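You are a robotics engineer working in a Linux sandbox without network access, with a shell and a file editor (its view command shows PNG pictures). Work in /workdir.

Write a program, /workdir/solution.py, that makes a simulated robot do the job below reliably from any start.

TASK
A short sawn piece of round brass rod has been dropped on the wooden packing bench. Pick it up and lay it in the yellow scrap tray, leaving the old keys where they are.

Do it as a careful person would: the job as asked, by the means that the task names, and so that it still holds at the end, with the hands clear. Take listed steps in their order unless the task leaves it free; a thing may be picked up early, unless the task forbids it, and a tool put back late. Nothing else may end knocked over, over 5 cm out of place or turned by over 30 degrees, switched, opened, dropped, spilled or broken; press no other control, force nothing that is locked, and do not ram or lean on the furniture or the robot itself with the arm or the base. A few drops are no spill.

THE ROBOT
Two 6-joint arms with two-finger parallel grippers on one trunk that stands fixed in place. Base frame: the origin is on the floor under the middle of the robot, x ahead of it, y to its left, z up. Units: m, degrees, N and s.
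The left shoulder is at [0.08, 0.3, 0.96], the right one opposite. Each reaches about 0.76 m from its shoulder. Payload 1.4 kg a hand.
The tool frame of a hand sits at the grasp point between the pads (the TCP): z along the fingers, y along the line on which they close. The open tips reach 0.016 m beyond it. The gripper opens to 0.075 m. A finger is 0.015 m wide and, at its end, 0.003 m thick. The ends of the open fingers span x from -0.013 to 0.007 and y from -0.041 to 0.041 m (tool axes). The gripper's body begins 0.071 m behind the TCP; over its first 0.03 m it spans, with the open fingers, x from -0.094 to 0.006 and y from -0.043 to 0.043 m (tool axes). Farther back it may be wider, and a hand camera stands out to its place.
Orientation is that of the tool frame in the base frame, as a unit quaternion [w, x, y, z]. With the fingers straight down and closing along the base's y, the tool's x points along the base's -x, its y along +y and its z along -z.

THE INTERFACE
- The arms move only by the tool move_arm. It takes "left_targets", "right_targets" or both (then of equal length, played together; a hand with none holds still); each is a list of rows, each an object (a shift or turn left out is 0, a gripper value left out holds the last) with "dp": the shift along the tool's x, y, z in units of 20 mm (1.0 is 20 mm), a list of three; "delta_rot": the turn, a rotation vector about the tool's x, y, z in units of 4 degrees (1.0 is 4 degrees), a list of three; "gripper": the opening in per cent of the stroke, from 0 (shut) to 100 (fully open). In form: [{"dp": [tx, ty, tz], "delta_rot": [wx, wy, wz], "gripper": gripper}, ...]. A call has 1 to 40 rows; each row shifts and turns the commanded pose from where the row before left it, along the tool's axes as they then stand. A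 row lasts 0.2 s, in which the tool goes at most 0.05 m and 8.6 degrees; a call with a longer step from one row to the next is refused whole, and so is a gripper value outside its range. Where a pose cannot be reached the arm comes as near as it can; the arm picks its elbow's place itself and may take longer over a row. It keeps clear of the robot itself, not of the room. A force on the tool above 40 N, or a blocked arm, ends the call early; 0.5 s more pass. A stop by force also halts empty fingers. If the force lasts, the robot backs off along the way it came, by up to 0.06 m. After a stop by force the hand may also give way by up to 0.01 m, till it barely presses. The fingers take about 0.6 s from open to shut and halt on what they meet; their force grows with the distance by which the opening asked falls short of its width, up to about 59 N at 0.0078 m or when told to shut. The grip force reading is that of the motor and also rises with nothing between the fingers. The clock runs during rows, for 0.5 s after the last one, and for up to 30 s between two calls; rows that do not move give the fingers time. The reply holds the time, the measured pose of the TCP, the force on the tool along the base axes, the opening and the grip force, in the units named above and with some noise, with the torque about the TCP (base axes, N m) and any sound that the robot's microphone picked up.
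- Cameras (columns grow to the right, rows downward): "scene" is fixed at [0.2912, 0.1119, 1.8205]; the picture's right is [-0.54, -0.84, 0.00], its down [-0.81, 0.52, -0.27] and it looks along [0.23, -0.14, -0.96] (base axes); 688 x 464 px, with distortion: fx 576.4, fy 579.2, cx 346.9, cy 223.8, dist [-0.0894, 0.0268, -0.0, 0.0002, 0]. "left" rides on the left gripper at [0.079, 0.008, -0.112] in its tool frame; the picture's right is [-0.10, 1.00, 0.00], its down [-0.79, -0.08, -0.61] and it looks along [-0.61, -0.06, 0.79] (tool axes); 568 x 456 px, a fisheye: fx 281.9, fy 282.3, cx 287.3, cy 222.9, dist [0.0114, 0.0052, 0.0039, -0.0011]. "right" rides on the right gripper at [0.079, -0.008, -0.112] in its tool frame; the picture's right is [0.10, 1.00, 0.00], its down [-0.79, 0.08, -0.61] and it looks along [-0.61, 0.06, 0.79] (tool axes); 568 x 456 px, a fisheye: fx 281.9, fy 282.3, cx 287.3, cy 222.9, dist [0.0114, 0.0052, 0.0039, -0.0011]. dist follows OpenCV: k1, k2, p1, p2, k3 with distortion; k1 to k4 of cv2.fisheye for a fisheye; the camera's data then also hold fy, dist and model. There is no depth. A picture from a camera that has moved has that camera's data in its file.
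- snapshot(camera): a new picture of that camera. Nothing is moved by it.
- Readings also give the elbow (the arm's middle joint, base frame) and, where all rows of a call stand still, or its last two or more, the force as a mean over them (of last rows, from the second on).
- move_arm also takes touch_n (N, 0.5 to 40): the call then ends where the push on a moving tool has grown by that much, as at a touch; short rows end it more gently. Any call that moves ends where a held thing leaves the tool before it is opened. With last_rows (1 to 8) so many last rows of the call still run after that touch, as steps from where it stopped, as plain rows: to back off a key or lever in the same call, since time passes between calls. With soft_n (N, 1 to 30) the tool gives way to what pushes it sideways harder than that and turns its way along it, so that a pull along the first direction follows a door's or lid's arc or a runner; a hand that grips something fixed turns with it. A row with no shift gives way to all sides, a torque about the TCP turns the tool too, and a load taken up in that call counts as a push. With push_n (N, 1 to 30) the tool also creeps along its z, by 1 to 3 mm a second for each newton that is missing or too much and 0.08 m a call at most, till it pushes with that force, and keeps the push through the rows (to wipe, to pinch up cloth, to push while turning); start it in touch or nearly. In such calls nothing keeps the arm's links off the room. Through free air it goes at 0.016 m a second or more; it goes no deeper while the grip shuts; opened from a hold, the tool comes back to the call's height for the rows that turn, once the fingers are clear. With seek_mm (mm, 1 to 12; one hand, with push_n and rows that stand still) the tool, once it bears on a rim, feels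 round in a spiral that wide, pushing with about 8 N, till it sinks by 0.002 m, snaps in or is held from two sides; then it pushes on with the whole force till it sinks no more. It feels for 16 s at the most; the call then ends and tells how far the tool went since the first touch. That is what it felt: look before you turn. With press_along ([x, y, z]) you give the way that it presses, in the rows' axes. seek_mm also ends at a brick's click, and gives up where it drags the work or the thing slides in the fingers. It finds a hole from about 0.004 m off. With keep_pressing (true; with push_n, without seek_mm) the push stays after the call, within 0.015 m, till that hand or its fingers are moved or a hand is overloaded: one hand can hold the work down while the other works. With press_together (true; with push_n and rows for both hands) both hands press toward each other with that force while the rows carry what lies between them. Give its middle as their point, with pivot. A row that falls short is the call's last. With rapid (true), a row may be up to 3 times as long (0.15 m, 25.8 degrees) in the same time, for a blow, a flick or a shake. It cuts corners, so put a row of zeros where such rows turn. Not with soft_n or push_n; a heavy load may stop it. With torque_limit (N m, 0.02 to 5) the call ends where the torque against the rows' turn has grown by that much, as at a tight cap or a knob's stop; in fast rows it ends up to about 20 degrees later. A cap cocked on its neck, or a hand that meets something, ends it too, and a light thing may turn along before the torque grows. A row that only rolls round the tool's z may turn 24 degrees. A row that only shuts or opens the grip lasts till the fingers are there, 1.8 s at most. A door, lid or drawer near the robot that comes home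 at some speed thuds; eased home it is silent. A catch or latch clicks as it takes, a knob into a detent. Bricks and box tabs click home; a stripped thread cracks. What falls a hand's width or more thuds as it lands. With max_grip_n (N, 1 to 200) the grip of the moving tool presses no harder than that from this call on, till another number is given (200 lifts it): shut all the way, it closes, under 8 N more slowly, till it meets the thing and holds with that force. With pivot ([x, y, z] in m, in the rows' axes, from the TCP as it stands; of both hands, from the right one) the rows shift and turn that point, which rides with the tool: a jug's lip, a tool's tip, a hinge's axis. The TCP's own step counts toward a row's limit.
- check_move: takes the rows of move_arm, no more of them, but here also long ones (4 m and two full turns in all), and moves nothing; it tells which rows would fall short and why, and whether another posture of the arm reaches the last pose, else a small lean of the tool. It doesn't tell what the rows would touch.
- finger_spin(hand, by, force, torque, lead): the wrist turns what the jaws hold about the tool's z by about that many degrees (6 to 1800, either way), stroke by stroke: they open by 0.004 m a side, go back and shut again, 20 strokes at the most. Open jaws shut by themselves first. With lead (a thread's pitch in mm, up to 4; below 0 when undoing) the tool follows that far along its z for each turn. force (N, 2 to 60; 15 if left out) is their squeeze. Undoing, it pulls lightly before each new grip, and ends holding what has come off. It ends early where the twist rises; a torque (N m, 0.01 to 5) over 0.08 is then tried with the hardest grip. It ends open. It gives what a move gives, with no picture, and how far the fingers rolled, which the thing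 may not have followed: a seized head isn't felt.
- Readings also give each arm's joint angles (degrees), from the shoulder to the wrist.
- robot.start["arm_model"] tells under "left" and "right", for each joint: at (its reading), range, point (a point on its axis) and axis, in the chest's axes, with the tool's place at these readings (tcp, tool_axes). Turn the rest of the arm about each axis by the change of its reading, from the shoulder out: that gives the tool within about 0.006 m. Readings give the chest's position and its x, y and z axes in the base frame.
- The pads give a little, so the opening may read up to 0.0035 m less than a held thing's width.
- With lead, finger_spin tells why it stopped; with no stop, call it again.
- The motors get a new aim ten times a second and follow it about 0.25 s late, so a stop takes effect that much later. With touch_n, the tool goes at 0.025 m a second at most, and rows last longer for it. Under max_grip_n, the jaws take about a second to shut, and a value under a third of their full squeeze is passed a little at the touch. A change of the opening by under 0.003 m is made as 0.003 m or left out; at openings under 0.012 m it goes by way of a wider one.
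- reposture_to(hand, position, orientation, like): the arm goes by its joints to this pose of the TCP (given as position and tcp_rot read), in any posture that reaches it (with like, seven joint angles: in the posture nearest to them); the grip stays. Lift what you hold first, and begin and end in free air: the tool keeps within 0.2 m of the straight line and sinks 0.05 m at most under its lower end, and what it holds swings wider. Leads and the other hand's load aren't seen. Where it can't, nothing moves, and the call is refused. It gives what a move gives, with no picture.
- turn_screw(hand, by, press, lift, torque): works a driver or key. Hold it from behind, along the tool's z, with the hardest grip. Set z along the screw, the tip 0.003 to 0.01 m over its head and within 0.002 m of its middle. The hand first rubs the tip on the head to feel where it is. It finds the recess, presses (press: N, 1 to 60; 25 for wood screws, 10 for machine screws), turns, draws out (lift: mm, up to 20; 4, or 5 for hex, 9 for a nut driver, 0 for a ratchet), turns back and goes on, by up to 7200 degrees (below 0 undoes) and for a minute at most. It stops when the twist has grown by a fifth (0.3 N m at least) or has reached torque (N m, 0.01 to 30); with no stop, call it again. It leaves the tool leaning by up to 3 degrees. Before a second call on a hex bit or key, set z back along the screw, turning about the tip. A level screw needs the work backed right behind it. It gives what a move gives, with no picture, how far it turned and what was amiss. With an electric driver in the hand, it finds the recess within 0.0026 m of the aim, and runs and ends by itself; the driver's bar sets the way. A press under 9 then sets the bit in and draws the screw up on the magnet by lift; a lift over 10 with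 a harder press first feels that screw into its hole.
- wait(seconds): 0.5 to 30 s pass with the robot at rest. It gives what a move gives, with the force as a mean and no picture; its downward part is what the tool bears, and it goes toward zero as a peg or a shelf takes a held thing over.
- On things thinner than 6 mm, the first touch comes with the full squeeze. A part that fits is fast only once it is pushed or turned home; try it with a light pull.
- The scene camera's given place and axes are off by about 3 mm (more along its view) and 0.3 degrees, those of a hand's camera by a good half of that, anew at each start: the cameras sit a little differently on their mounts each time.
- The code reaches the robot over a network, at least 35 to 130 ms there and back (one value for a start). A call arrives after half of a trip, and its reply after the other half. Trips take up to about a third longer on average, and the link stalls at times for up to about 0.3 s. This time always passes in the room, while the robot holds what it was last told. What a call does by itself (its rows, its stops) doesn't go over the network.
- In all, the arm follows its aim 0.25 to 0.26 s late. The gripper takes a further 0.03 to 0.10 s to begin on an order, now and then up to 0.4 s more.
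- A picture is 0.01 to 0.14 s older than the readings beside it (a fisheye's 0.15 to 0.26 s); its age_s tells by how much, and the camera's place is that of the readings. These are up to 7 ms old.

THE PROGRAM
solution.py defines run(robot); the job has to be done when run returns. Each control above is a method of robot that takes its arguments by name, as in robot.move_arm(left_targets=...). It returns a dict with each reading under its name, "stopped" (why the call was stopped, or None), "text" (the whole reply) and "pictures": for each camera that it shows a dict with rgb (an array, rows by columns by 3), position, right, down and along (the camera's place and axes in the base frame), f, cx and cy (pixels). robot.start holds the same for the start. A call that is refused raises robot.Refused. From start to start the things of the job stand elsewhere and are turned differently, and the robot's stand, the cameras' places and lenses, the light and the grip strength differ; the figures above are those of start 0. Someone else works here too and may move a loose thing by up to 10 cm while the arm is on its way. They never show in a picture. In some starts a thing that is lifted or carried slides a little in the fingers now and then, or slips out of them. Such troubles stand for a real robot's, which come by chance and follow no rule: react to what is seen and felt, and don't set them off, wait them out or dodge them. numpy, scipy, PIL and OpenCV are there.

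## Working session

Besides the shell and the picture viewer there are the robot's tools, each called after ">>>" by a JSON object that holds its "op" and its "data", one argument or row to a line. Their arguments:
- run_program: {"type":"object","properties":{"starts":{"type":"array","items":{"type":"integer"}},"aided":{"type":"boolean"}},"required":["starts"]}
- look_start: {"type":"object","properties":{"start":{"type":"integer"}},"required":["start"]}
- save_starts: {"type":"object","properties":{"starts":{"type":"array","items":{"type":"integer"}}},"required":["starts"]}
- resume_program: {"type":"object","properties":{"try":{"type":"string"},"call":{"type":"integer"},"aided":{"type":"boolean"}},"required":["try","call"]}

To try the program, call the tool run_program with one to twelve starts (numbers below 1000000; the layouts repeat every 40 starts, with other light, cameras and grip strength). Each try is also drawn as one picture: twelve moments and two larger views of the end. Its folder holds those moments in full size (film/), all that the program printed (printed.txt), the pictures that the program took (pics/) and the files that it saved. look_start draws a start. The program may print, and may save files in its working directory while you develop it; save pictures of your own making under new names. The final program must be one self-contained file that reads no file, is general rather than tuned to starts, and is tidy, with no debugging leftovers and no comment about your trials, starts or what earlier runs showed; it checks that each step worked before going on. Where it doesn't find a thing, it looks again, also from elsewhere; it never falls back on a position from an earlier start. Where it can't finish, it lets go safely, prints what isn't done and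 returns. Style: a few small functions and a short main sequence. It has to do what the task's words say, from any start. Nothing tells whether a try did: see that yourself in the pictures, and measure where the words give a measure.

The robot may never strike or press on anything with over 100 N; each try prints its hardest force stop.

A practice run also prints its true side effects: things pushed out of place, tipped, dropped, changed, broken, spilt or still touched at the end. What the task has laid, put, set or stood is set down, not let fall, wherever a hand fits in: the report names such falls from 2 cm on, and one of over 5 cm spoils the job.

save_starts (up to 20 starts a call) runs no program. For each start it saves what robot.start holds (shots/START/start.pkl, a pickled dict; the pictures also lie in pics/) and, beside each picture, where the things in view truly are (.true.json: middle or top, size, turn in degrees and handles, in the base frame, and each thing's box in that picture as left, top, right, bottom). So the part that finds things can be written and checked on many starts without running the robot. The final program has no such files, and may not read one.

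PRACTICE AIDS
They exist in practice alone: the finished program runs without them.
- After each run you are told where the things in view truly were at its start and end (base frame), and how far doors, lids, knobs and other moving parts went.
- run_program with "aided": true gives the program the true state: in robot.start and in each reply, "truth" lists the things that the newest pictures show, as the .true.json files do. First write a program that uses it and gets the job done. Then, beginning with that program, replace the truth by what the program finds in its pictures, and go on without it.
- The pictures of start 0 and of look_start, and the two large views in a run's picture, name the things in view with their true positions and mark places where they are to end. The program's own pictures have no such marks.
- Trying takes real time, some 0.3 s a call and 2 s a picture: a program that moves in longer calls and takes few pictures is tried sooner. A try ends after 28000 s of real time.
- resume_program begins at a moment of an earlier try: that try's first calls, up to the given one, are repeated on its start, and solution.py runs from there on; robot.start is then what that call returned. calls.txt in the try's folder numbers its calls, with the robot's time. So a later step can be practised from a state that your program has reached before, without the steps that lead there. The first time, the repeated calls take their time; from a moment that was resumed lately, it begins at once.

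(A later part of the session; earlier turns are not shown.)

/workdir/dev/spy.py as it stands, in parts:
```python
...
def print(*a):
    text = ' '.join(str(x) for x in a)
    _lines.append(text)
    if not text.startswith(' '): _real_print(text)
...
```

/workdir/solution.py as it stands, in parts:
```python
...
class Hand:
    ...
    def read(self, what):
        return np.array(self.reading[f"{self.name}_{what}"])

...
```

View /workdir/runs/050_start2105/film.png

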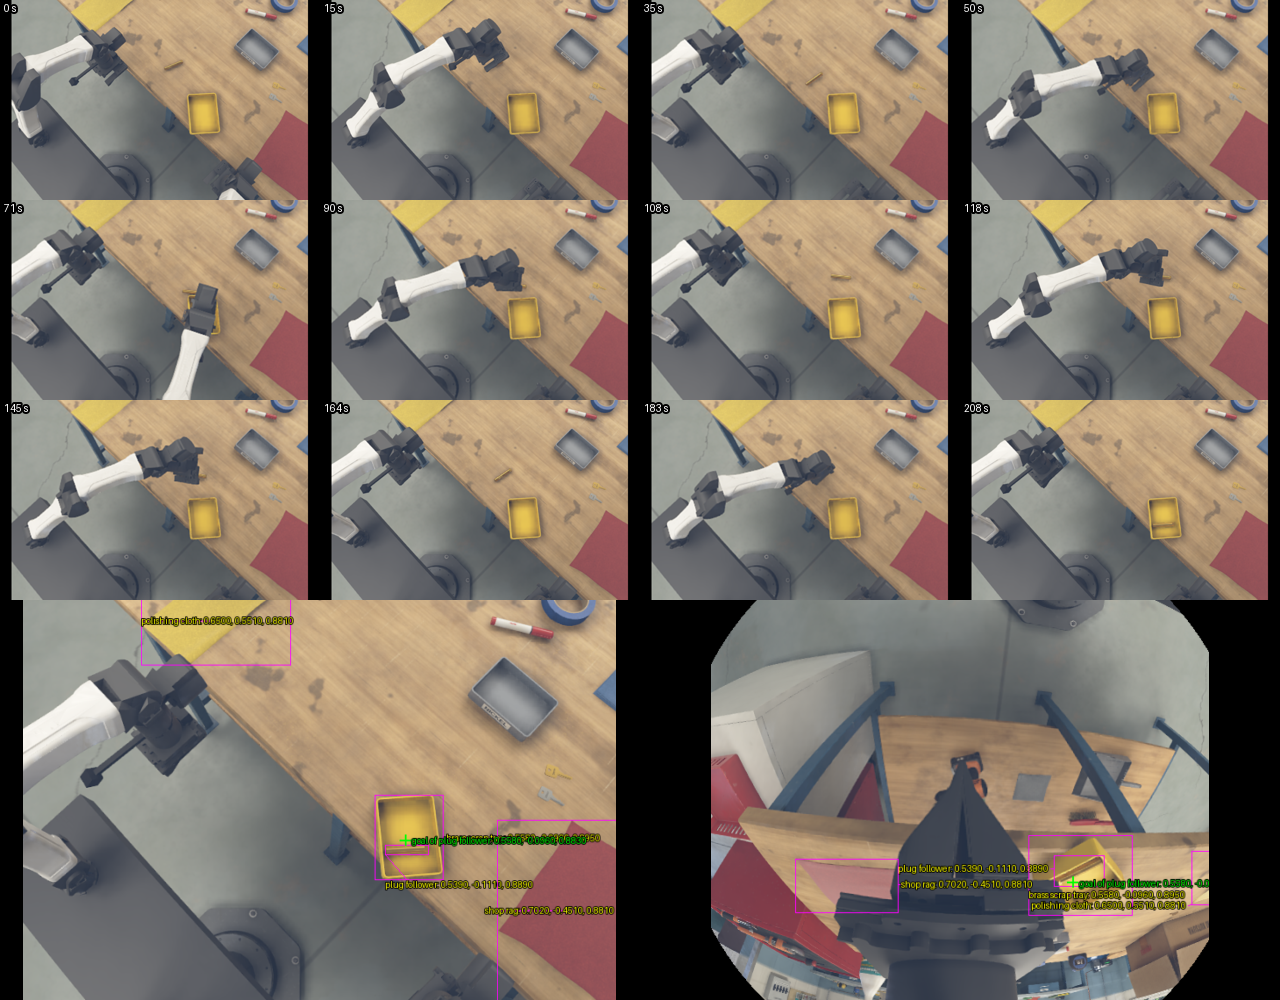

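>>> {"op": "run_program", "data": {
  "starts": [2112,2113,2114,2115],
  "aided": false
}}

```text
start 2112: the program ran to its end; ended at 47 s after 27 calls; force stops 0; side effects: none; picture: runs/051_start2112/film.png
truly, at the start (base frame, m): plug follower middle [0.51, 0.185, 0.886], turned 129.0 degrees; brass scrap tray top [0.572, 0.011, 0.883], turned 21.0 degrees; shop rag middle [0.652, -0.451, 0.881], its own corners [[0.5, -0.335, 0.881], [0.533, -0.593, 0.881], [0.794, -0.563, 0.881], [0.762, -0.306, 0.883]], 100% lying open; polishing cloth middle [0.6, 0.551, 0.881], its own corners [[0.448, 0.627, 0.881], [0.449, 0.623, 0.883], [0.749, 0.623, 0.883], [0.749, 0.624, 0.881]], 52% lying open; brass scrap tray middle [0.572, 0.011, 0.895], turned 21.0 degrees; old key middle [0.77, 0.277, 0.881], turned -100.0 degrees; old key middle [0.77, -0.249, 0.881], turned -76.0 degrees; old key middle [0.82, 0.297, 0.881], turned -108.0 degrees; old key middle [0.82, -0.229, 0.881], turned -65.0 degrees
truly, at the end (base frame, m): plug follower middle [0.572, 0.002, 0.889], turned -161.0 degrees; brass scrap tray top [0.572, 0.013, 0.883], turned 21.0 degrees; shop rag middle [0.652, -0.451, 0.881], its own corners [[0.5, -0.335, 0.881], [0.533, -0.593, 0.881], [0.794, -0.563, 0.881], [0.762, -0.306, 0.883]], 100% lying open; polishing cloth middle [0.6, 0.551, 0.881], its own corners [[0.448, 0.627, 0.881], [0.449, 0.623, 0.883], [0.749, 0.623, 0.883], [0.749, 0.624, 0.881]], 52% lying open; brass scrap tray middle [0.572, 0.013, 0.895], turned 21.0 degrees
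Done: the rod lies in the yellow tray.

start 2113: the program ran to its end; ended at 72 s after 41 calls; force stops 0; side effects: none; picture: runs/051_start2113/film.png
truly, at the start (base frame, m): plug follower middle [0.68, 0.186, 0.886], turned 4.0 degrees; brass scrap tray top [0.568, -0.058, 0.883], turned 40.0 degrees; polishing cloth middle [0.6, 0.501, 0.881], its own corners [[0.448, 0.577, 0.881], [0.449, 0.573, 0.883], [0.749, 0.573, 0.883], [0.749, 0.574, 0.881]], 52% lying open; brass scrap tray middle [0.568, -0.058, 0.895], turned 40.0 degrees; shop rag middle [0.652, -0.501, 0.881], its own corners [[0.5, -0.385, 0.881], [0.533, -0.643, 0.881], [0.794, -0.613, 0.881], [0.762, -0.356, 0.883]], 100% lying open; old key middle [0.77, -0.299, 0.881], turned -76.0 degrees; old key middle [0.77, 0.319, 0.881], turned -100.0 degrees; old key middle [0.82, -0.279, 0.881], turned -65.0 degrees; old key middle [0.82, 0.339, 0.881], turned -108.0 degrees
truly, at the end (base frame, m): plug follower middle [0.579, -0.068, 0.889], turned 37.0 degrees; brass scrap tray top [0.567, -0.056, 0.883], turned 40.0 degrees; polishing cloth middle [0.6, 0.501, 0.881], its own corners [[0.448, 0.577, 0.881], [0.449, 0.573, 0.883], [0.749, 0.573, 0.883], [0.749, 0.574, 0.881]], 52% lying open; brass scrap tray middle [0.567, -0.056, 0.895], turned 40.0 degrees; shop rag middle [0.652, -0.501, 0.881], its own corners [[0.5, -0.385, 0.881], [0.533, -0.643, 0.881], [0.794, -0.613, 0.881], [0.762, -0.356, 0.883]], 100% lying open
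Setback: a move of the left arm ended early (stopped in row 7 (left hand): the held thing left the tool; the commanded pose is now the measured one).
Done: the rod lies in the yellow tray.

start 2114: the program ran to its end; ended at 48 s after 28 calls; force stops 0; side effects: none; picture: runs/051_start2114/film.png
truly, at the start (base frame, m): plug follower middle [0.571, 0.271, 0.886], turned 128.0 degrees; brass scrap tray top [0.587, 0.035, 0.883], turned 145.0 degrees; shop rag middle [0.652, -0.401, 0.881], its own corners [[0.5, -0.285, 0.881], [0.533, -0.543, 0.881], [0.794, -0.513, 0.881], [0.762, -0.256, 0.883]], 100% lying open; brass scrap tray middle [0.587, 0.035, 0.895], turned 145.0 degrees; polishing cloth middle [0.6, 0.601, 0.881], its own corners [[0.448, 0.677, 0.881], [0.449, 0.673, 0.883], [0.749, 0.673, 0.883], [0.749, 0.674, 0.881]], 52% lying open; old key middle [0.77, -0.199, 0.881], turned -76.0 degrees; old key middle [0.82, -0.179, 0.881], turned -65.0 degrees; old key middle [0.836, 0.381, 0.881], turned -100.0 degrees
truly, at the end (base frame, m): plug follower middle [0.59, 0.04, 0.889], turned 146.0 degrees; brass scrap tray top [0.588, 0.034, 0.883], turned 145.0 degrees; shop rag middle [0.652, -0.401, 0.881], its own corners [[0.5, -0.285, 0.881], [0.533, -0.543, 0.881], [0.794, -0.513, 0.881], [0.762, -0.256, 0.883]], 100% lying open; brass scrap tray middle [0.588, 0.034, 0.895], turned 145.0 degrees; polishing cloth middle [0.6, 0.601, 0.881], its own corners [[0.448, 0.677, 0.881], [0.449, 0.673, 0.883], [0.749, 0.673, 0.883], [0.749, 0.674, 0.881]], 52% lying open
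Done: the rod lies in the yellow tray.

start 2115: the program ran to its end; ended at 64 s after 34 calls; force stops 0; side effects: none; picture: runs/051_start2115/film.png
truly, at the start (base frame, m): plug follower middle [0.543, 0.111, 0.886], turned -15.0 degrees; brass scrap tray top [0.63, -0.096, 0.883], turned 133.0 degrees; brass scrap tray middle [0.63, -0.096, 0.895], turned 133.0 degrees; shop rag middle [0.702, -0.401, 0.881], its own corners [[0.55, -0.285, 0.881], [0.583, -0.543, 0.881], [0.844, -0.513, 0.881], [0.812, -0.256, 0.883]], 100% lying open; old key middle [0.75, 0.381, 0.881], turned -100.0 degrees; polishing cloth middle [0.65, 0.601, 0.881], its own corners [[0.498, 0.677, 0.881], [0.499, 0.673, 0.883], [0.799, 0.673, 0.883], [0.799, 0.674, 0.881]], 52% lying open; old key middle [0.8, 0.401, 0.881], turned -108.0 degrees; old key middle [0.82, -0.199, 0.881], turned -76.0 degrees
truly, at the end (base frame, m): plug follower middle [0.608, -0.077, 0.889], turned -1.0 degrees; brass scrap tray top [0.63, -0.096, 0.883], turned 133.0 degrees; brass scrap tray middle [0.63, -0.096, 0.895], turned 133.0 degrees; shop rag middle [0.702, -0.401, 0.881], its own corners [[0.55, -0.285, 0.881], [0.583, -0.543, 0.881], [0.844, -0.513, 0.881], [0.812, -0.256, 0.883]], 100% lying open
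Setback: the right hand missed the rod or caught something else with it.
Setback: a move of the right arm ended early (stopped in row 8 (right hand): the held thing left the tool; the commanded pose is now the measured one).
Done: the rod lies in the yellow tray.
```

```bash
cd /workdir && sed -n 200,753p solution.py | head -c 29000
```

```text
    yellow = np.where(outside, np.nan_to_num(yellowness(picture, ROD_RADIUS), nan=1), -1)
    return find_bar(yellow, allowed & outside & ~near_large_patch(yellow, 0.007))


def find_in_tray(picture, tray):
    """The rod within the walls, where it is the only thing on a smooth floor, unless a grey arm is in the way."""
    at_floor = seen_through(picture["position"], TRAY_RIM, 0)
    inside = np.maximum(beyond_outline(tray, GRID), beyond_outline(tray, at_floor)) < -0.013
    arms = cv2.erode(np.uint8(yellowness(picture, TRAY_RIM) < -0.1), np.ones((7, 7)))
    if not arms[inside].any():
        return find_bar(fine_detail(picture, TRAY_RIM) * inside, inside, 0.06)


def find_rod(picture, tray, overview):
    """The clearest sight of the rod, or None.

    In later views a strip of a large yellow thing may pass for it, so those of the first overview are left out.
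    A hand's camera is trusted only close by, since its tilt is uncertain, and only with a strong sight,
    since it also sees the bench's front face, which makes a faint yellow strip.
    """
    allowed = picture is overview or ~near_large_patch(yellowness(overview, ROD_RADIUS), 0.05)
    if picture["model"] == "fisheye":
        rod = find_on_bench(picture, None, allowed & (length(GRID - picture["position"][:2]) < 0.33))
        return rod if rod and rod.score > 0.07 else None
    sights = find_on_bench(picture, tray, allowed), find_in_tray(picture, tray)
    return max(filter(None, sights), key=lambda rod: rod.score, default=None)


def long_outlines(picture):
    """Map of the sharp steps in brightness that are longer than a stain's, like the bench's edge over a shelf."""
    brightness = np.log(np.nan_to_num(top_view(picture, 0)).mean(-1) + 8)
    steps = cv2.morphologyEx(brightness, cv2.MORPH_GRADIENT, np.ones((3, 3))) > 0.075
    _, outline, sizes, _ = cv2.connectedComponentsWithStats(np.uint8(steps))
    return steps & (sizes[outline, cv2.CC_STAT_WIDTH] * CELL > 0.25)


def bare_room(picture, rod):
    """A function that gives the distance from points to the nearest edge, key or other thing, the rod apart."""
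    yellow = cv2.medianBlur(np.nan_to_num(yellowness(picture, 0), nan=-1), 5)
    bare = (yellow > -0.15) & (yellow < 0.1) & ~long_outlines(picture)
    bare |= beyond_outline(rod, GRID, (ROD_LENGTH, 2 * ROD_RADIUS)) < 0.012
    distance = cv2.distanceTransform(np.uint8(bare), cv2.DIST_L2, 3) * np.float64(CELL)
    return RegularGridInterpolator((GRID[:, 0, 0], GRID[0, :, 1]), distance, bounds_error=False, fill_value=0)


# ---------------------------------------------------------------- planning

def wrist_place(shoulder, pose):
    """How far out from and above the shoulder the wrist is, and whether its joints are within their ranges."""
    axes = orientation(pose)
    x, y, z = axes[..., 0], axes[..., 1], axes[..., 2]
    joint = pose[..., :3] - 0.1663 * z - 0.044 * x - [*shoulder, 0.96]
    outward = joint[..., :2] / length(joint[..., :2])[..., None]
    pitch = np.arctan2(-z[..., 2], (z[..., :2] * outward).sum(-1))
    yaw_axis = np.concatenate([outward * np.sin(pitch)[..., None], np.cos(pitch)[..., None]], -1)
    roll = np.degrees(np.arctan2((y * yaw_axis).sum(-1), -(x * yaw_axis).sum(-1)))
    out, up = length(joint[..., :2]) - 0.02 - 0.074 * np.cos(pitch), joint[..., 2] + 0.074 * np.sin(pitch)
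    distance = np.minimum(np.hypot(out, up), REACH)
    forearm_rise = np.arcsin(up / distance) - np.arccos(distance / 0.516)
    return out, up, (abs(roll) < 110) & (np.degrees(pitch + forearm_rise) < 100) & (distance > 0.3)


def touching(xy, heading, tilt, lean):
    """Poses with the fingertips on the bench and the axis of a rod at xy between them."""
    pose = np.column_stack([xy, 0 * heading, heading, tilt, lean])
    axes = orientation(pose)
    height = abs(axes[:, 2]) @ [0.007, 0.0085, 0.016]
    pose[:, :3] += axes[:, :, 2] * ((height - ROD_RADIUS) / axes[:, 2, 2])[:, None]
    pose[:, 2] += BENCH + ROD_RADIUS
    return pose


def hand_points(pose, opening):
    """Points at the fingertips, along the fingers' flaring edges, and under the gripper's body and camera."""
    fingers = [(x, side * (opening / 2 + 0.003 + 0.025 * k), 0.016 - 0.072 * k)
               for k in np.linspace(0, 1, 9) for side in (-1, 1) for x in (-0.011 - 0.03 * k - 0.035 * k ** 2, 0.007)]
    body = [(x, y, -0.071) for x in (-0.094, -0.044, 0.006) for y in (-0.043, 0.043)]
    camera = [(x, y, z) for x, z in ((0.05, -0.1), (0.091, -0.103), (0.104, -0.119)) for y in (-0.02, 0.02)]
    points = pose[:, None, :3] + np.array(fingers + body + camera) @ orientation(pose).transpose(0, 2, 1)
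    return points[:, :4], points[:, :len(fingers)], points[:, len(fingers):]


def over(value, allowance, scale):
    """A cost that grows once a value passes its allowance."""
    return (np.maximum(value - allowance, 0) / scale) ** 2


def wall_gap(points, tray, side=1):
    """How far points stay from the tray's wall, from outside or (side -1) inside; below 0 they would push it."""
    aside, above = side * beyond_outline(tray, points[..., :2]), points[..., 2] - BENCH - TRAY_RIM
    return np.where((aside > 0) & (above > 0), np.hypot(aside, above), np.maximum(aside, above)).min(1)


def pose_cost(hand, pose, opening, tray, least_gap=-0.008):
    """The cost of stretching the arm and of bringing the hand near the bench or the tray's wall."""
    out, up, allowed = wrist_place(hand.shoulder, pose)
    allowed &= wrist_place(hand.shoulder, pose + (TRAVEL - 0.015) * UP)[2]
    distance = np.hypot(out, up)
    tips, fingers, body = hand_points(pose, opening)
    # Both fingers must come down on the same side of the wall, or they would pinch it.
    side = np.sign(beyond_outline(tray, tips[:, :1, :2]))
    tray_gap = np.minimum(wall_gap(fingers, tray, side), wall_gap(body, tray))
    bench_gap = body[..., 2].min(1) - BENCH
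    allowed &= (distance < REACH) & (wall_gap(tips, tray, side) > 0.003) & (tray_gap > least_gap) & (bench_gap > 0.004)
    cost = (over(distance, 0.49, 0.012) + over(-bench_gap, -0.04, 0.012)
            + over(-tray_gap, -0.025, 0.008) + over(-tray_gap, -0.006, 0.002))
    return np.where(allowed, cost, np.inf)


def tray_goals(tray):
    """Rows of x, y, heading and cost: ways for the rod to lie in the tray, best far from its walls."""
    along, across, turn = combinations(np.arange(-3, 4) * 0.01, np.arange(-2, 3) * 0.01, np.arange(-90, 90, 10))
    xy = tray.xy + np.column_stack([along, across]) @ direction(tray.heading + np.array([0, 90]))
    half = ROD_LENGTH / 2 * direction(tray.heading + turn)
    gap = -np.maximum(beyond_outline(tray, xy + half), beyond_outline(tray, xy - half))
    return np.column_stack([xy, tray.heading + turn, over(-gap, -0.037, 0.009)])[gap > 0.014]


def bench_goals(scene, taker):
    """The same for clear spots on the bench, best where the taker can pick the rod up with ease.

    They keep well back from the front edge, so that the rod stays on the bench if it rolls.
    """
    spots = GRID[::5, ::10].reshape(-1, 2)
    room, room_in_front = scene.room(spots), scene.room(spots - 0.07 * direction(bearing(spots)))
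    clear = (room > 0.05) & (room_in_front > 0.02) & (beyond_outline(scene.tray, spots) > 0.05)
    index, skew = combinations(np.flatnonzero(clear), np.arange(-45, 46, 15))
    xy = spots[index]
    away = xy - taker.shoulder
    cost = (3 + over(length(away), 0.56, 0.04) + over(-length(away), -0.45, 0.03) + (skew / 30) ** 2
            + over(-room[index], -0.08, 0.02) + over(-room_in_front[index], -0.06, 0.015)
            + over(length(xy - scene.rod.xy), 0, 0.4))
    return np.column_stack([xy, bearing(away) + skew, cost])[cost.argsort()[:600]]


def plan_laying(hand, tilt, offset, goals, tray):
    """Cost and pose of the best way to lay a rod down whose middle lies an offset ahead of the fingers."""
    index, lean = combinations(np.arange(len(goals)), np.arange(-45, 46, 15))
    xy, heading, cost = goals[index, :2], goals[index, 2], goals[index, 3]
    outward = bearing(xy - hand.shoulder)
    heading = outward + line_angle(heading - outward)
    pose = touching(xy - offset * direction(heading), heading, tilt + 0 * lean, lean)
    cost = cost + (lean / 35) ** 2 + pose_cost(hand, pose, 0.02, tray)
    return cost.min(), pose[cost.argmin()]


def plan_grip(hand, tilt, offset, scene):
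    """The best grip with this tilt and offset. The rod may lie askew: the closing fingers turn it."""
    rod = scene.rod
    turn, lean = combinations(np.arange(-90, 91, 5), np.arange(-20, 21, 4))
    heading = bearing(rod.xy - hand.shoulder) + turn
    skew = line_angle(heading - rod.heading)
    # A leaning hand sweeps the bench with its lower finger only, so the rod has to lie on that side.
    aside = 0.025 * np.sin(np.radians(lean))[:, None] * direction(heading + 90)
    pose = touching(rod.xy - offset * direction(heading - skew) + aside, heading, tilt + 0 * lean, lean)
    # The upper fingertip must still reach down beside the rod, which lies the wider the more it is askew.
    width = 2 * ROD_RADIUS * (1 + abs(np.sin(np.radians(skew)))) / np.maximum(np.cos(np.radians(skew)), 0.1)
    upper_tip = (width + 0.003) * abs(np.sin(np.radians(lean)))
    # The rod's ends swing and shoot forward as it is turned, so they need room, above all from the light tray.
    turned = pose[:, None, :2] + (offset + ROD_LENGTH * np.array([[-0.5], [0.5]])) * direction(heading)[:, None]
    swing, tray_gap = abs(np.sin(np.radians(skew))), abs(beyond_outline(scene.tray, turned)).min(1)
    swing_cost = over(-scene.room(turned).min(1), -0.05 * swing, 0.008) + over(-tray_gap, -0.06 * swing ** 0.5, 0.005)
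    common_cost = swing_cost + (upper_tip / 0.003) ** 2 + (offset / 0.015) ** 2
    grips = []
    for opening, penalty in ((0.07, 0), (0.045, 2), (0.03, 4), (0.021, 10)):
        cost = common_cost + penalty + (skew * 0.07 / opening / 25) ** 2
        cost += over(-scene.room(hand_points(pose, opening)[0][..., :2]).min(1), -0.016, 0.006)
        cost += pose_cost(hand, pose, opening, scene.tray)
        cost[(abs(skew) > 46) | (upper_tip > 0.0062)] = np.inf
        grips.append(Grip(cost.min(), hand, pose[cost.argmin()], offset, opening))
    return min(grips, key=lambda grip: grip.cost)


def all_goals(hands, scene):
    taker = min(hands, key=lambda hand: length(scene.tray.xy - hand.shoulder))
    in_tray, on_bench = tray_goals(scene.tray), bench_goals(scene, taker)
    on_bench[:, 3] += min(plan_laying(taker, tilt, 0.01, in_tray, scene.tray)[0] for tilt in (15, 30, 45))
    return np.vstack([in_tray, on_bench])


def choose_grip(hands, scene, limit):
    """The grip that makes picking up and laying down easiest together, or None if all cost more than a limit."""
    goals = all_goals(hands, scene)
    grips = [plan_grip(hand, tilt, offset, scene)
             for hand in hands for tilt in (0, 10, 20, 30, 35, 40, 45) for offset in (-0.02, 0, 0.01, 0.02)]
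    limit = min(limit, max(10, 2 + min(grip.cost for grip in grips)))
    return min((grip for grip in grips if grip.cost < limit), default=None,
               key=lambda grip: grip.cost + plan_laying(grip.hand, grip.pose[4], grip.offset, goals, scene.tray)[0])


def plan_drawing(hand, scene):
    """The best way to lay the shut fingers over a far rod, or over its near end, and draw it in."""
    rod = scene.rod
    swing, side, lean, offset, overlap = combinations(
        np.arange(-40, 41, 5), [-1, 1], np.arange(32, 69, 3), np.arange(6) * 0.01, [0.012, 0.02, 0.03])
    outward = bearing(rod.xy - hand.shoulder)
    along = direction(outward + line_angle(rod.heading - outward))
    tips = rod.xy - offset[:, None] * along + overlap[:, None] * direction(outward + swing)
    pose = np.column_stack([tips, BENCH + 0.013 + 0 * side, outward + swing - 90 * side, 0 * side, lean * side])
    pose[:, :3] -= 0.016 * orientation(pose)[:, :, 2]
    pull = level(-np.clip(length(rod.xy - hand.shoulder) - 0.56, 0.06, 0.12), outward + swing)
    cost = (offset / 0.015) ** 2 + ((0.03 - overlap) / 0.008) ** 2 + (swing / 15) ** 2
    for part in (0, 0.5, 1):
        room = scene.room(np.linspace(*ends(rod), 3) + part * pull[:, None, :2]).min(1)
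        cost += pose_cost(hand, pose + part * pull, 0, scene.tray, least_gap=0.022) / 6
        cost += np.where(room > 0, over(-room, -0.025, 0.008), np.inf)
    return Stroke(cost.min(), hand, pose[cost.argmin()], pull[cost.argmin()])


def easiest(plan, hands, scene):
    """The stroke of the hand that can do it more easily, or None if neither can."""
    stroke = min((plan(hand, scene) for hand in hands), key=lambda stroke: stroke.cost)
    return stroke if stroke.cost < np.inf else None


def choose_drawing(hands, scene):
    if all(length(scene.rod.xy - hand.shoulder) > 0.6 for hand in hands):
        return easiest(plan_drawing, hands, scene)


def plan_nudge(hand, scene):
    """The best way to put the shut fingers into the tray and push it away from the rod by its opposite wall."""
    tray = scene.tray
    normals, depths = tray.heading + np.arange(0, 360, 90), np.tile(TRAY_SIZE, 2) / 2
    wall = (direction(normals) @ (tray.xy - scene.rod.xy) / depths).argmax()
    turn, tilt, lean = combinations(np.arange(-60, 61, 15), np.arange(0, 46, 15), np.arange(-30, 31, 15))
    pose = touching(np.tile(tray.xy, (len(turn), 1)), bearing(tray.xy - hand.shoulder) + turn, tilt, lean) + 0.006 * UP
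    fingers = hand_points(pose, 0)[1]
    ahead = (fingers[..., :2] - tray.xy) @ direction(normals[wall]) * (fingers[..., 2] < BENCH + TRAY_RIM)
    pose += level(depths[wall] - ahead.max(1, keepdims=True) - 0.012, normals[wall])
    push = level(0.035, normals[wall])
    cost = pose_cost(hand, pose, 0, tray) + pose_cost(hand, pose + push, 0, tray._replace(xy=tray.xy + push[:2]))
    cost += (lean / 35) ** 2 + (turn / 60) ** 2
    return Stroke(cost.min(), hand, pose[cost.argmin()], push)


def choose_nudge(hands, scene, nudged_from):
    """A nudge if the rod lies by the tray's wall or has gone from sight, as it does against it.

    The tray has to stay near its place, so a nudge is repeated only while the earlier ones have done little.
    """
    needed = not scene.rod_seen or 0 < beyond_outline(scene.tray, scene.rod.xy) < 0.026
    if needed and len(nudged_from) < 3 and all(length(scene.tray.xy - xy) < 0.016 for xy in nudged_from):
        return easiest(plan_nudge, hands, scene)


# ---------------------------------------------------------------- moving

class Hand:
    """One arm. It keeps track of its aim, the commanded pose, since rows are steps from that."""

    def __init__(self, robot, name):
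        self.robot, self.name, self.reading = robot, name, robot.start
        self.shoulder = np.array([0.06, 0.3 if name == "left" else -0.3])
        self.take_aim_from_reading()
        self.outward = bearing(self.pose[:2] - self.shoulder)
        self.last_grip = self.pose

    def read(self, what):
        return np.array(self.reading[f"{self.name}_{what}"])

    def look(self, camera):
        return self.robot.snapshot(camera=camera)["pictures"][camera]

    def measured(self):
        return self.read("position"), Rotation.from_quat(np.roll(self.read("tcp_rot"), -1)).as_matrix()

    def take_aim_from_reading(self):
        position, axes = self.aim = self.measured()
        heading, lean, tilt = Rotation.from_matrix(axes @ FINGERS_DOWN).as_euler("ZXY", degrees=True)
        self.pose = np.array([*position, heading, -tilt, lean])

    def is_off_aim(self):
        position, axes = self.measured()
        turn = Rotation.from_matrix(self.aim[1].T @ axes).as_rotvec(degrees=True)
        return length(position - self.aim[0]) > 0.021 or length(turn) > 3.5

    def row_to(self, pose):
        """The row that takes the aim to a pose, drawn in where the arm would come too near straight."""
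        out, up, _ = wrist_place(self.shoulder, pose)
        excess = max(out - np.sqrt(REACH ** 2 - up ** 2), 0)
        position = (pose - level(excess, bearing(pose[:2] - self.shoulder)))[:3]
        (last_position, last_axes), axes = self.aim, orientation(pose)
        self.aim, self.pose = (position, axes), pose
        return {"dp": (last_axes.T @ (position - last_position) / 0.02).tolist(),
                "delta_rot": (Rotation.from_matrix(last_axes.T @ axes).as_rotvec(degrees=True) / 4).tolist()}

    def send(self, rows):
        for first in range(0, len(rows), 40):
            try:
                self.reading = self.robot.move_arm(**{f"{self.name}_targets": rows[first:first + 40]})
                trouble = self.reading["stopped"]
            except self.robot.Refused as refusal:
                trouble = f"refused: {refusal}"
            if trouble:
                self.take_aim_from_reading()
                raise Setback(f"a move of the {self.name} arm ended early ({trouble})")

    def move(self, *poses, step=0.025, opening=None):
        rows = []
        for pose in poses:
            way = abs(pose - self.pose)
            count = int(max(length(way[:3]) / step, way[3:].sum() / 7)) + 1
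            rows += [self.row_to(between) for between in np.linspace(self.pose, pose, count + 1)[1:]]
        if opening is not None:
            rows[0]["gripper"] = 100 * min(opening / STROKE, 1)
        self.send(rows)

    def fly(self, *poses, **manner):
        """Move through free air and make sure of arriving: the robot resets an aim that it cannot follow."""
        self.move(*poses, **manner)
        if self.is_off_aim():
            self.take_aim_from_reading()
            self.move(poses[-1], step=0.012)
        if self.is_off_aim():
            raise Setback(f"the {self.name} hand does not get to its place")

    def travel(self, pose, opening=None):
        """Go to a pose by way of a height above everything on the bench."""
        self.fly(at_height(self.pose, BENCH + TRAVEL))
        self.fly(at_height(pose, BENCH + TRAVEL), pose, opening=opening)

    def stand_out(self, distance, height, swing=0, tilt=0):
        heading = self.outward + swing
        pose = np.array([*self.shoulder + distance * direction(heading), BENCH + height, heading, tilt, 0])
        if not np.allclose(self.pose, pose):
            self.travel(pose)

    def hover(self, pose):
        """Cross to a pose at carrying height, and wait over it just higher than the tray's rim."""
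        if not np.allclose(self.pose, pose + 0.04 * UP):
            self.fly(at_height(self.pose, pose[2] + CARRY), pose + CARRY * UP, step=0.02)
            self.move(pose + 0.04 * UP)

    def sink(self, pose):
        """Go down at a pose until the hand stops following; returns how far over the pose that is.

        The aim never runs far ahead of the hand, so the soft joints press with a few newtons only.
        """
        self.move(pose + 0.02 * UP, step=0.01)
        before = np.inf
        while -0.025 < (height := self.read("position")[2] - pose[2]) < before - 0.002:
            self.move(pose + (height - PRESS) * UP, step=0.007)
            before = height
        return height

    def lift(self, inward=0):
        """Go up a little too far and back, which leaves the joints' friction no slack downward."""
        pose = at_height(self.pose, self.read("position")[2] + CARRY) + level(inward, bearing(self.pose))
        self.fly(pose + 0.015 * UP, pose, step=0.012)

    def shut(self):
        """Shut gently. A leaning hand sinks meanwhile, so that its lower finger stays on the bench."""
        start, opening = self.pose, min(self.read("gripper_width"), STROKE)
        self.last_grip = at_height(start, self.read("position")[2])
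        sink = (opening / 2 - ROD_RADIUS) * abs(self.aim[1][2, 1])
        rows = [dict(self.row_to(start - part * sink * UP), gripper=100 * (1 - part) * opening / STROKE)
                for part in np.arange(1, 8) / 8]
        self.send(rows + [{"gripper": 0}, {}])

    def let_go(self):
        """Stop pressing down, then open."""
        self.move(at_height(self.pose, self.read("position")[2] - 0.006), step=0.008)
        self.move(self.pose, self.pose, opening=self.read("gripper_width") + 0.017)
        if self.holds_something():
            raise Setback(f"the {self.name} hand did not open")

    def holds_something(self):
        return self.read("gripper_width") > 0.002 and self.read("gripper_force") > 12

    def holds_rod(self):
        return 0.007 < self.read("gripper_width") < 0.0135

    def check_hold(self):
        if not self.holds_rod():
            raise Setback(f"the rod has left the {self.name} hand")


# ---------------------------------------------------------------- steps

def has_moved(before, after):
    return length(after.xy - before.xy) > 0.012 or abs(line_angle(after.heading - before.heading)) > 12


def sideways_error(hand, rod):
    """How far to the side of its place the hand's camera sees the rod; None if it is not there.

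    Only the bearing is used: the camera's tilt is too uncertain to judge distance by.
    """
    picture = hand.look(hand.name)
    eye = np.array(picture["position"][:2])
    distance, ahead = length(rod.xy - eye), bearing(rod.xy - eye)
    aside = (GRID - eye) @ direction(ahead + 90) * distance / length(GRID - eye)
    in_line = (abs(aside) < 0.035) & (abs((GRID - eye) @ direction(ahead) / distance - 1.25) < 0.7)
    seen = find_bar(yellowness(picture, ROD_RADIUS, rod.xy), in_line, 0.055, rod.heading + np.arange(-20, 21, 5))
    if seen:
        return level(distance * np.sin(np.radians(bearing(seen.xy - eye) - ahead)), ahead + 90)


def line_up(hand, pose, opening, scene, retries):
    """Hover over a pose, make sure that nothing has moved meanwhile, and return the sideways correction.

    On a retry the rod has been seen twice in this place, so it need not show from under the hand.
    """
    hand.travel(pose + 0.05 * UP, opening=opening)
    error = sideways_error(hand, scene.rod)
    picture = hand.look("scene")
    if has_moved(scene.tray, find_tray(picture, scene.tray) or scene.tray):
        raise Setback("the tray has moved")
    if not retries and (error is None or has_moved(scene.rod, find_on_bench(picture, scene.tray) or scene.rod)):
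        raise Setback("the rod is no longer where it was")
    return 0 if error is None else error


def draw_nearer(drawing, scene, retries):
    """The fingertip is narrow and sits a little off its reading, so each retry aims and leans differently."""
    _, hand, pose, pull = drawing
    pose = pose + level((0, 0.011, -0.011)[retries % 3], pose[3])
    pose[5] += np.sign(pose[5]) * (0, -5, 4)[retries // 3 % 3]
    line_up(hand, pose, 0, scene, retries)
    hand.sink(pose)
    hand.move(hand.pose + pull, step=0.008)


def nudge_tray(nudge):
    _, hand, pose, push = nudge
    hand.travel(pose + 0.04 * UP, opening=0)
    for part in (0, 1, 0.5):
        hand.move(pose + part * push, step=0.008)


def pick_up(grip, scene, retries):
    """Grip and lift the rod; returns how much higher than planned the bench was felt."""
    hand = grip.hand
    pose = grip.pose + grip.opening / 2 * abs(np.sin(np.radians(grip.pose[5]))) * UP
    pose += line_up(hand, pose, grip.opening, scene, retries)
    pose += level((0, 0.005, -0.005)[retries % 3], pose[3] + 90)
    hand.move(pose + 0.045 * UP)
    if hand.sink(pose) > TOO_HIGH and retries < 3:
        raise Setback(f"the {hand.name} hand came down on something")
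    hand.shut()
    if not hand.holds_rod():
        hand.let_go()
        raise Setback(f"the {hand.name} hand missed the rod or caught something else with it")
    felt = hand.read("position")[2] - grip.pose[2]
    hand.lift(inward=0.02)      # over the bench and away from its edge
    hand.check_hold()
    return felt


def carry(hands, grip, scene, felt):
    """Bring the rod over its goal, following the tray if that has moved; returns the pose to lay it down in."""
    hand = grip.hand
    for _ in range(2):
        cost, pose = plan_laying(hand, grip.pose[4], grip.offset, all_goals(hands, scene), scene.tray)
        if cost == np.inf:
            break
        hand.hover(pose + felt * UP)
        hand.check_hold()
        tray = find_tray(hand.look("scene"), scene.tray) or scene.tray
        if not has_moved(scene.tray, tray):
            return pose + felt * UP
        scene = scene._replace(tray=tray)
    raise Setback("there is no place within reach to lay the rod")


def lay_down(hand, pose):
    """Let go only once the rod rests. Where it comes to rest high, as on the rim, try a little beside."""
    for shift in (0, -0.02, 0.02, 0):
        place = pose + level(shift, pose[3])
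        hand.hover(place)
        if hand.sink(place) < TOO_HIGH:
            break
    hand.let_go()
    hand.lift()


def clear_hands(hands):
    """Put back whatever a hand still holds, and draw both hands out of the view."""
    for hand in hands:
        if hand.holds_something():
            lay_down(hand, hand.last_grip)
        hand.stand_out(0.26, TRAVEL)


def views(hands):
    """Pictures of the bench: from above, then, as long as more are needed, with each hand out over it."""
    yield hands[0].look("scene")
    for hand in hands:
        for swing in (-35, 0, 35):
            hand.stand_out(0.42, 0.15, swing, tilt=20)
            yield hand.look("scene")
            yield hand.look(hand.name)
        clear_hands(hands)


def survey(hands, last):
    """Find the tray and the rod. The last round's scene helps where either of them is now hidden."""
    clear_hands(hands)
    tray = overview = None
    for picture in views(hands):
        overview = overview or picture
        tray = tray or find_tray(picture) or last and find_tray(picture, last.tray)
        rod = tray and find_rod(picture, tray, overview)
        if rod:
            clear_hands(hands)
            return Scene(rod, tray, bare_room(picture, rod))
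    if tray and last:
        return last._replace(tray=tray, rod_seen=False)
    raise Impasse(f"the {'rod' if tray else 'tray'} is nowhere to be seen")


def lies_in_tray(scene):
    return scene.rod_seen and beyond_outline(scene.tray, ends(scene.rod)).max() < -0.003


def bring_on(hands, scene, retries):
    """Take the rod one stage toward the tray."""
    if not scene.rod_seen:
        raise Impasse("the rod is no longer to be seen")
    drawing = choose_drawing(hands, scene)
    grip = choose_grip(hands, scene, limit=10 + drawing.cost if drawing else np.inf)
    if grip:
        felt = pick_up(grip, scene, retries)
        lay_down(grip.hand, carry(hands, grip, scene, felt))
    elif drawing:
        draw_nearer(drawing, scene, retries)
    else:
        raise Impasse("neither hand can get at the rod")


def run(robot):
    hands = [Hand(robot, "left"), Hand(robot, "right")]
    scene, retries, nudged_from = None, 0, []
    for rounds_left in range(ROUNDS, -1, -1):
        try:
            last, scene = scene, survey(hands, scene)
            if lies_in_tray(scene):
                print("Done: the rod lies in the yellow tray.")
                return
            if not rounds_left:
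                break
            retries = retries + 1 if last and not has_moved(last.rod, scene.rod) else 0
            if nudge := choose_nudge(hands, scene, nudged_from):
                nudged_from.append(scene.tray.xy)
                nudge_tray(nudge)
            else:
                bring_on(hands, scene, retries)
        except Setback as setback:
            print(f"Setback: {setback}.")
        except Impasse as impasse:
            print(f"Giving up: {impasse}.")
            break
    print("Not done: the rod has not been seen lying in the yellow tray.")
```

```bash
cd /workdir && cmp solution.py dev/final_v4.py && python3 - <<'E'
import glob,re,collections
rows=[]
for d in sorted(glob.glob('runs/04[89]_start*')+glob.glob('runs/05[01]_start*')):
    t=open(d+'/printed.txt').read()
    rows.append((d[-4:], t.count('left the tool')+t.count('the rod has left'), t.count('missed the rod'), t.count('Setback'), 'Done:' in t))
print(len(rows),'tries; done',sum(r[4] for r in rows))
print('slips',sum(r[1] for r in rows),'in',[(r[0],r[1]) for r in rows if r[1]])
print('misses',sum(r[2] for r in rows),'in',[(r[0],r[2]) for r in rows if r[2]])
print('other',[(r[0],r[3]-r[1]-r[2]) for r in rows if r[3]-r[1]-r[2]])
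E
ls runs/051_start2115; grep -nE "truth|open\(|imwrite|pickle|\.load" solution.py
```

```text
40 tries; done 40
slips 14 in [('2086', 1), ('2087', 1), ('2090', 1), ('2099', 1), ('2101', 2), ('2102', 2), ('2105', 4), ('2113', 1), ('2115', 1)]
misses 8 in [('2078', 1), ('2081', 1), ('2091', 1), ('2093', 1), ('2096', 1), ('2105', 1), ('2108', 1), ('2115', 1)]
other [('2082', 1), ('2087', 1), ('2099', 1)]
calls.txt
film
film.png
pics
printed.txt
solution.py
```

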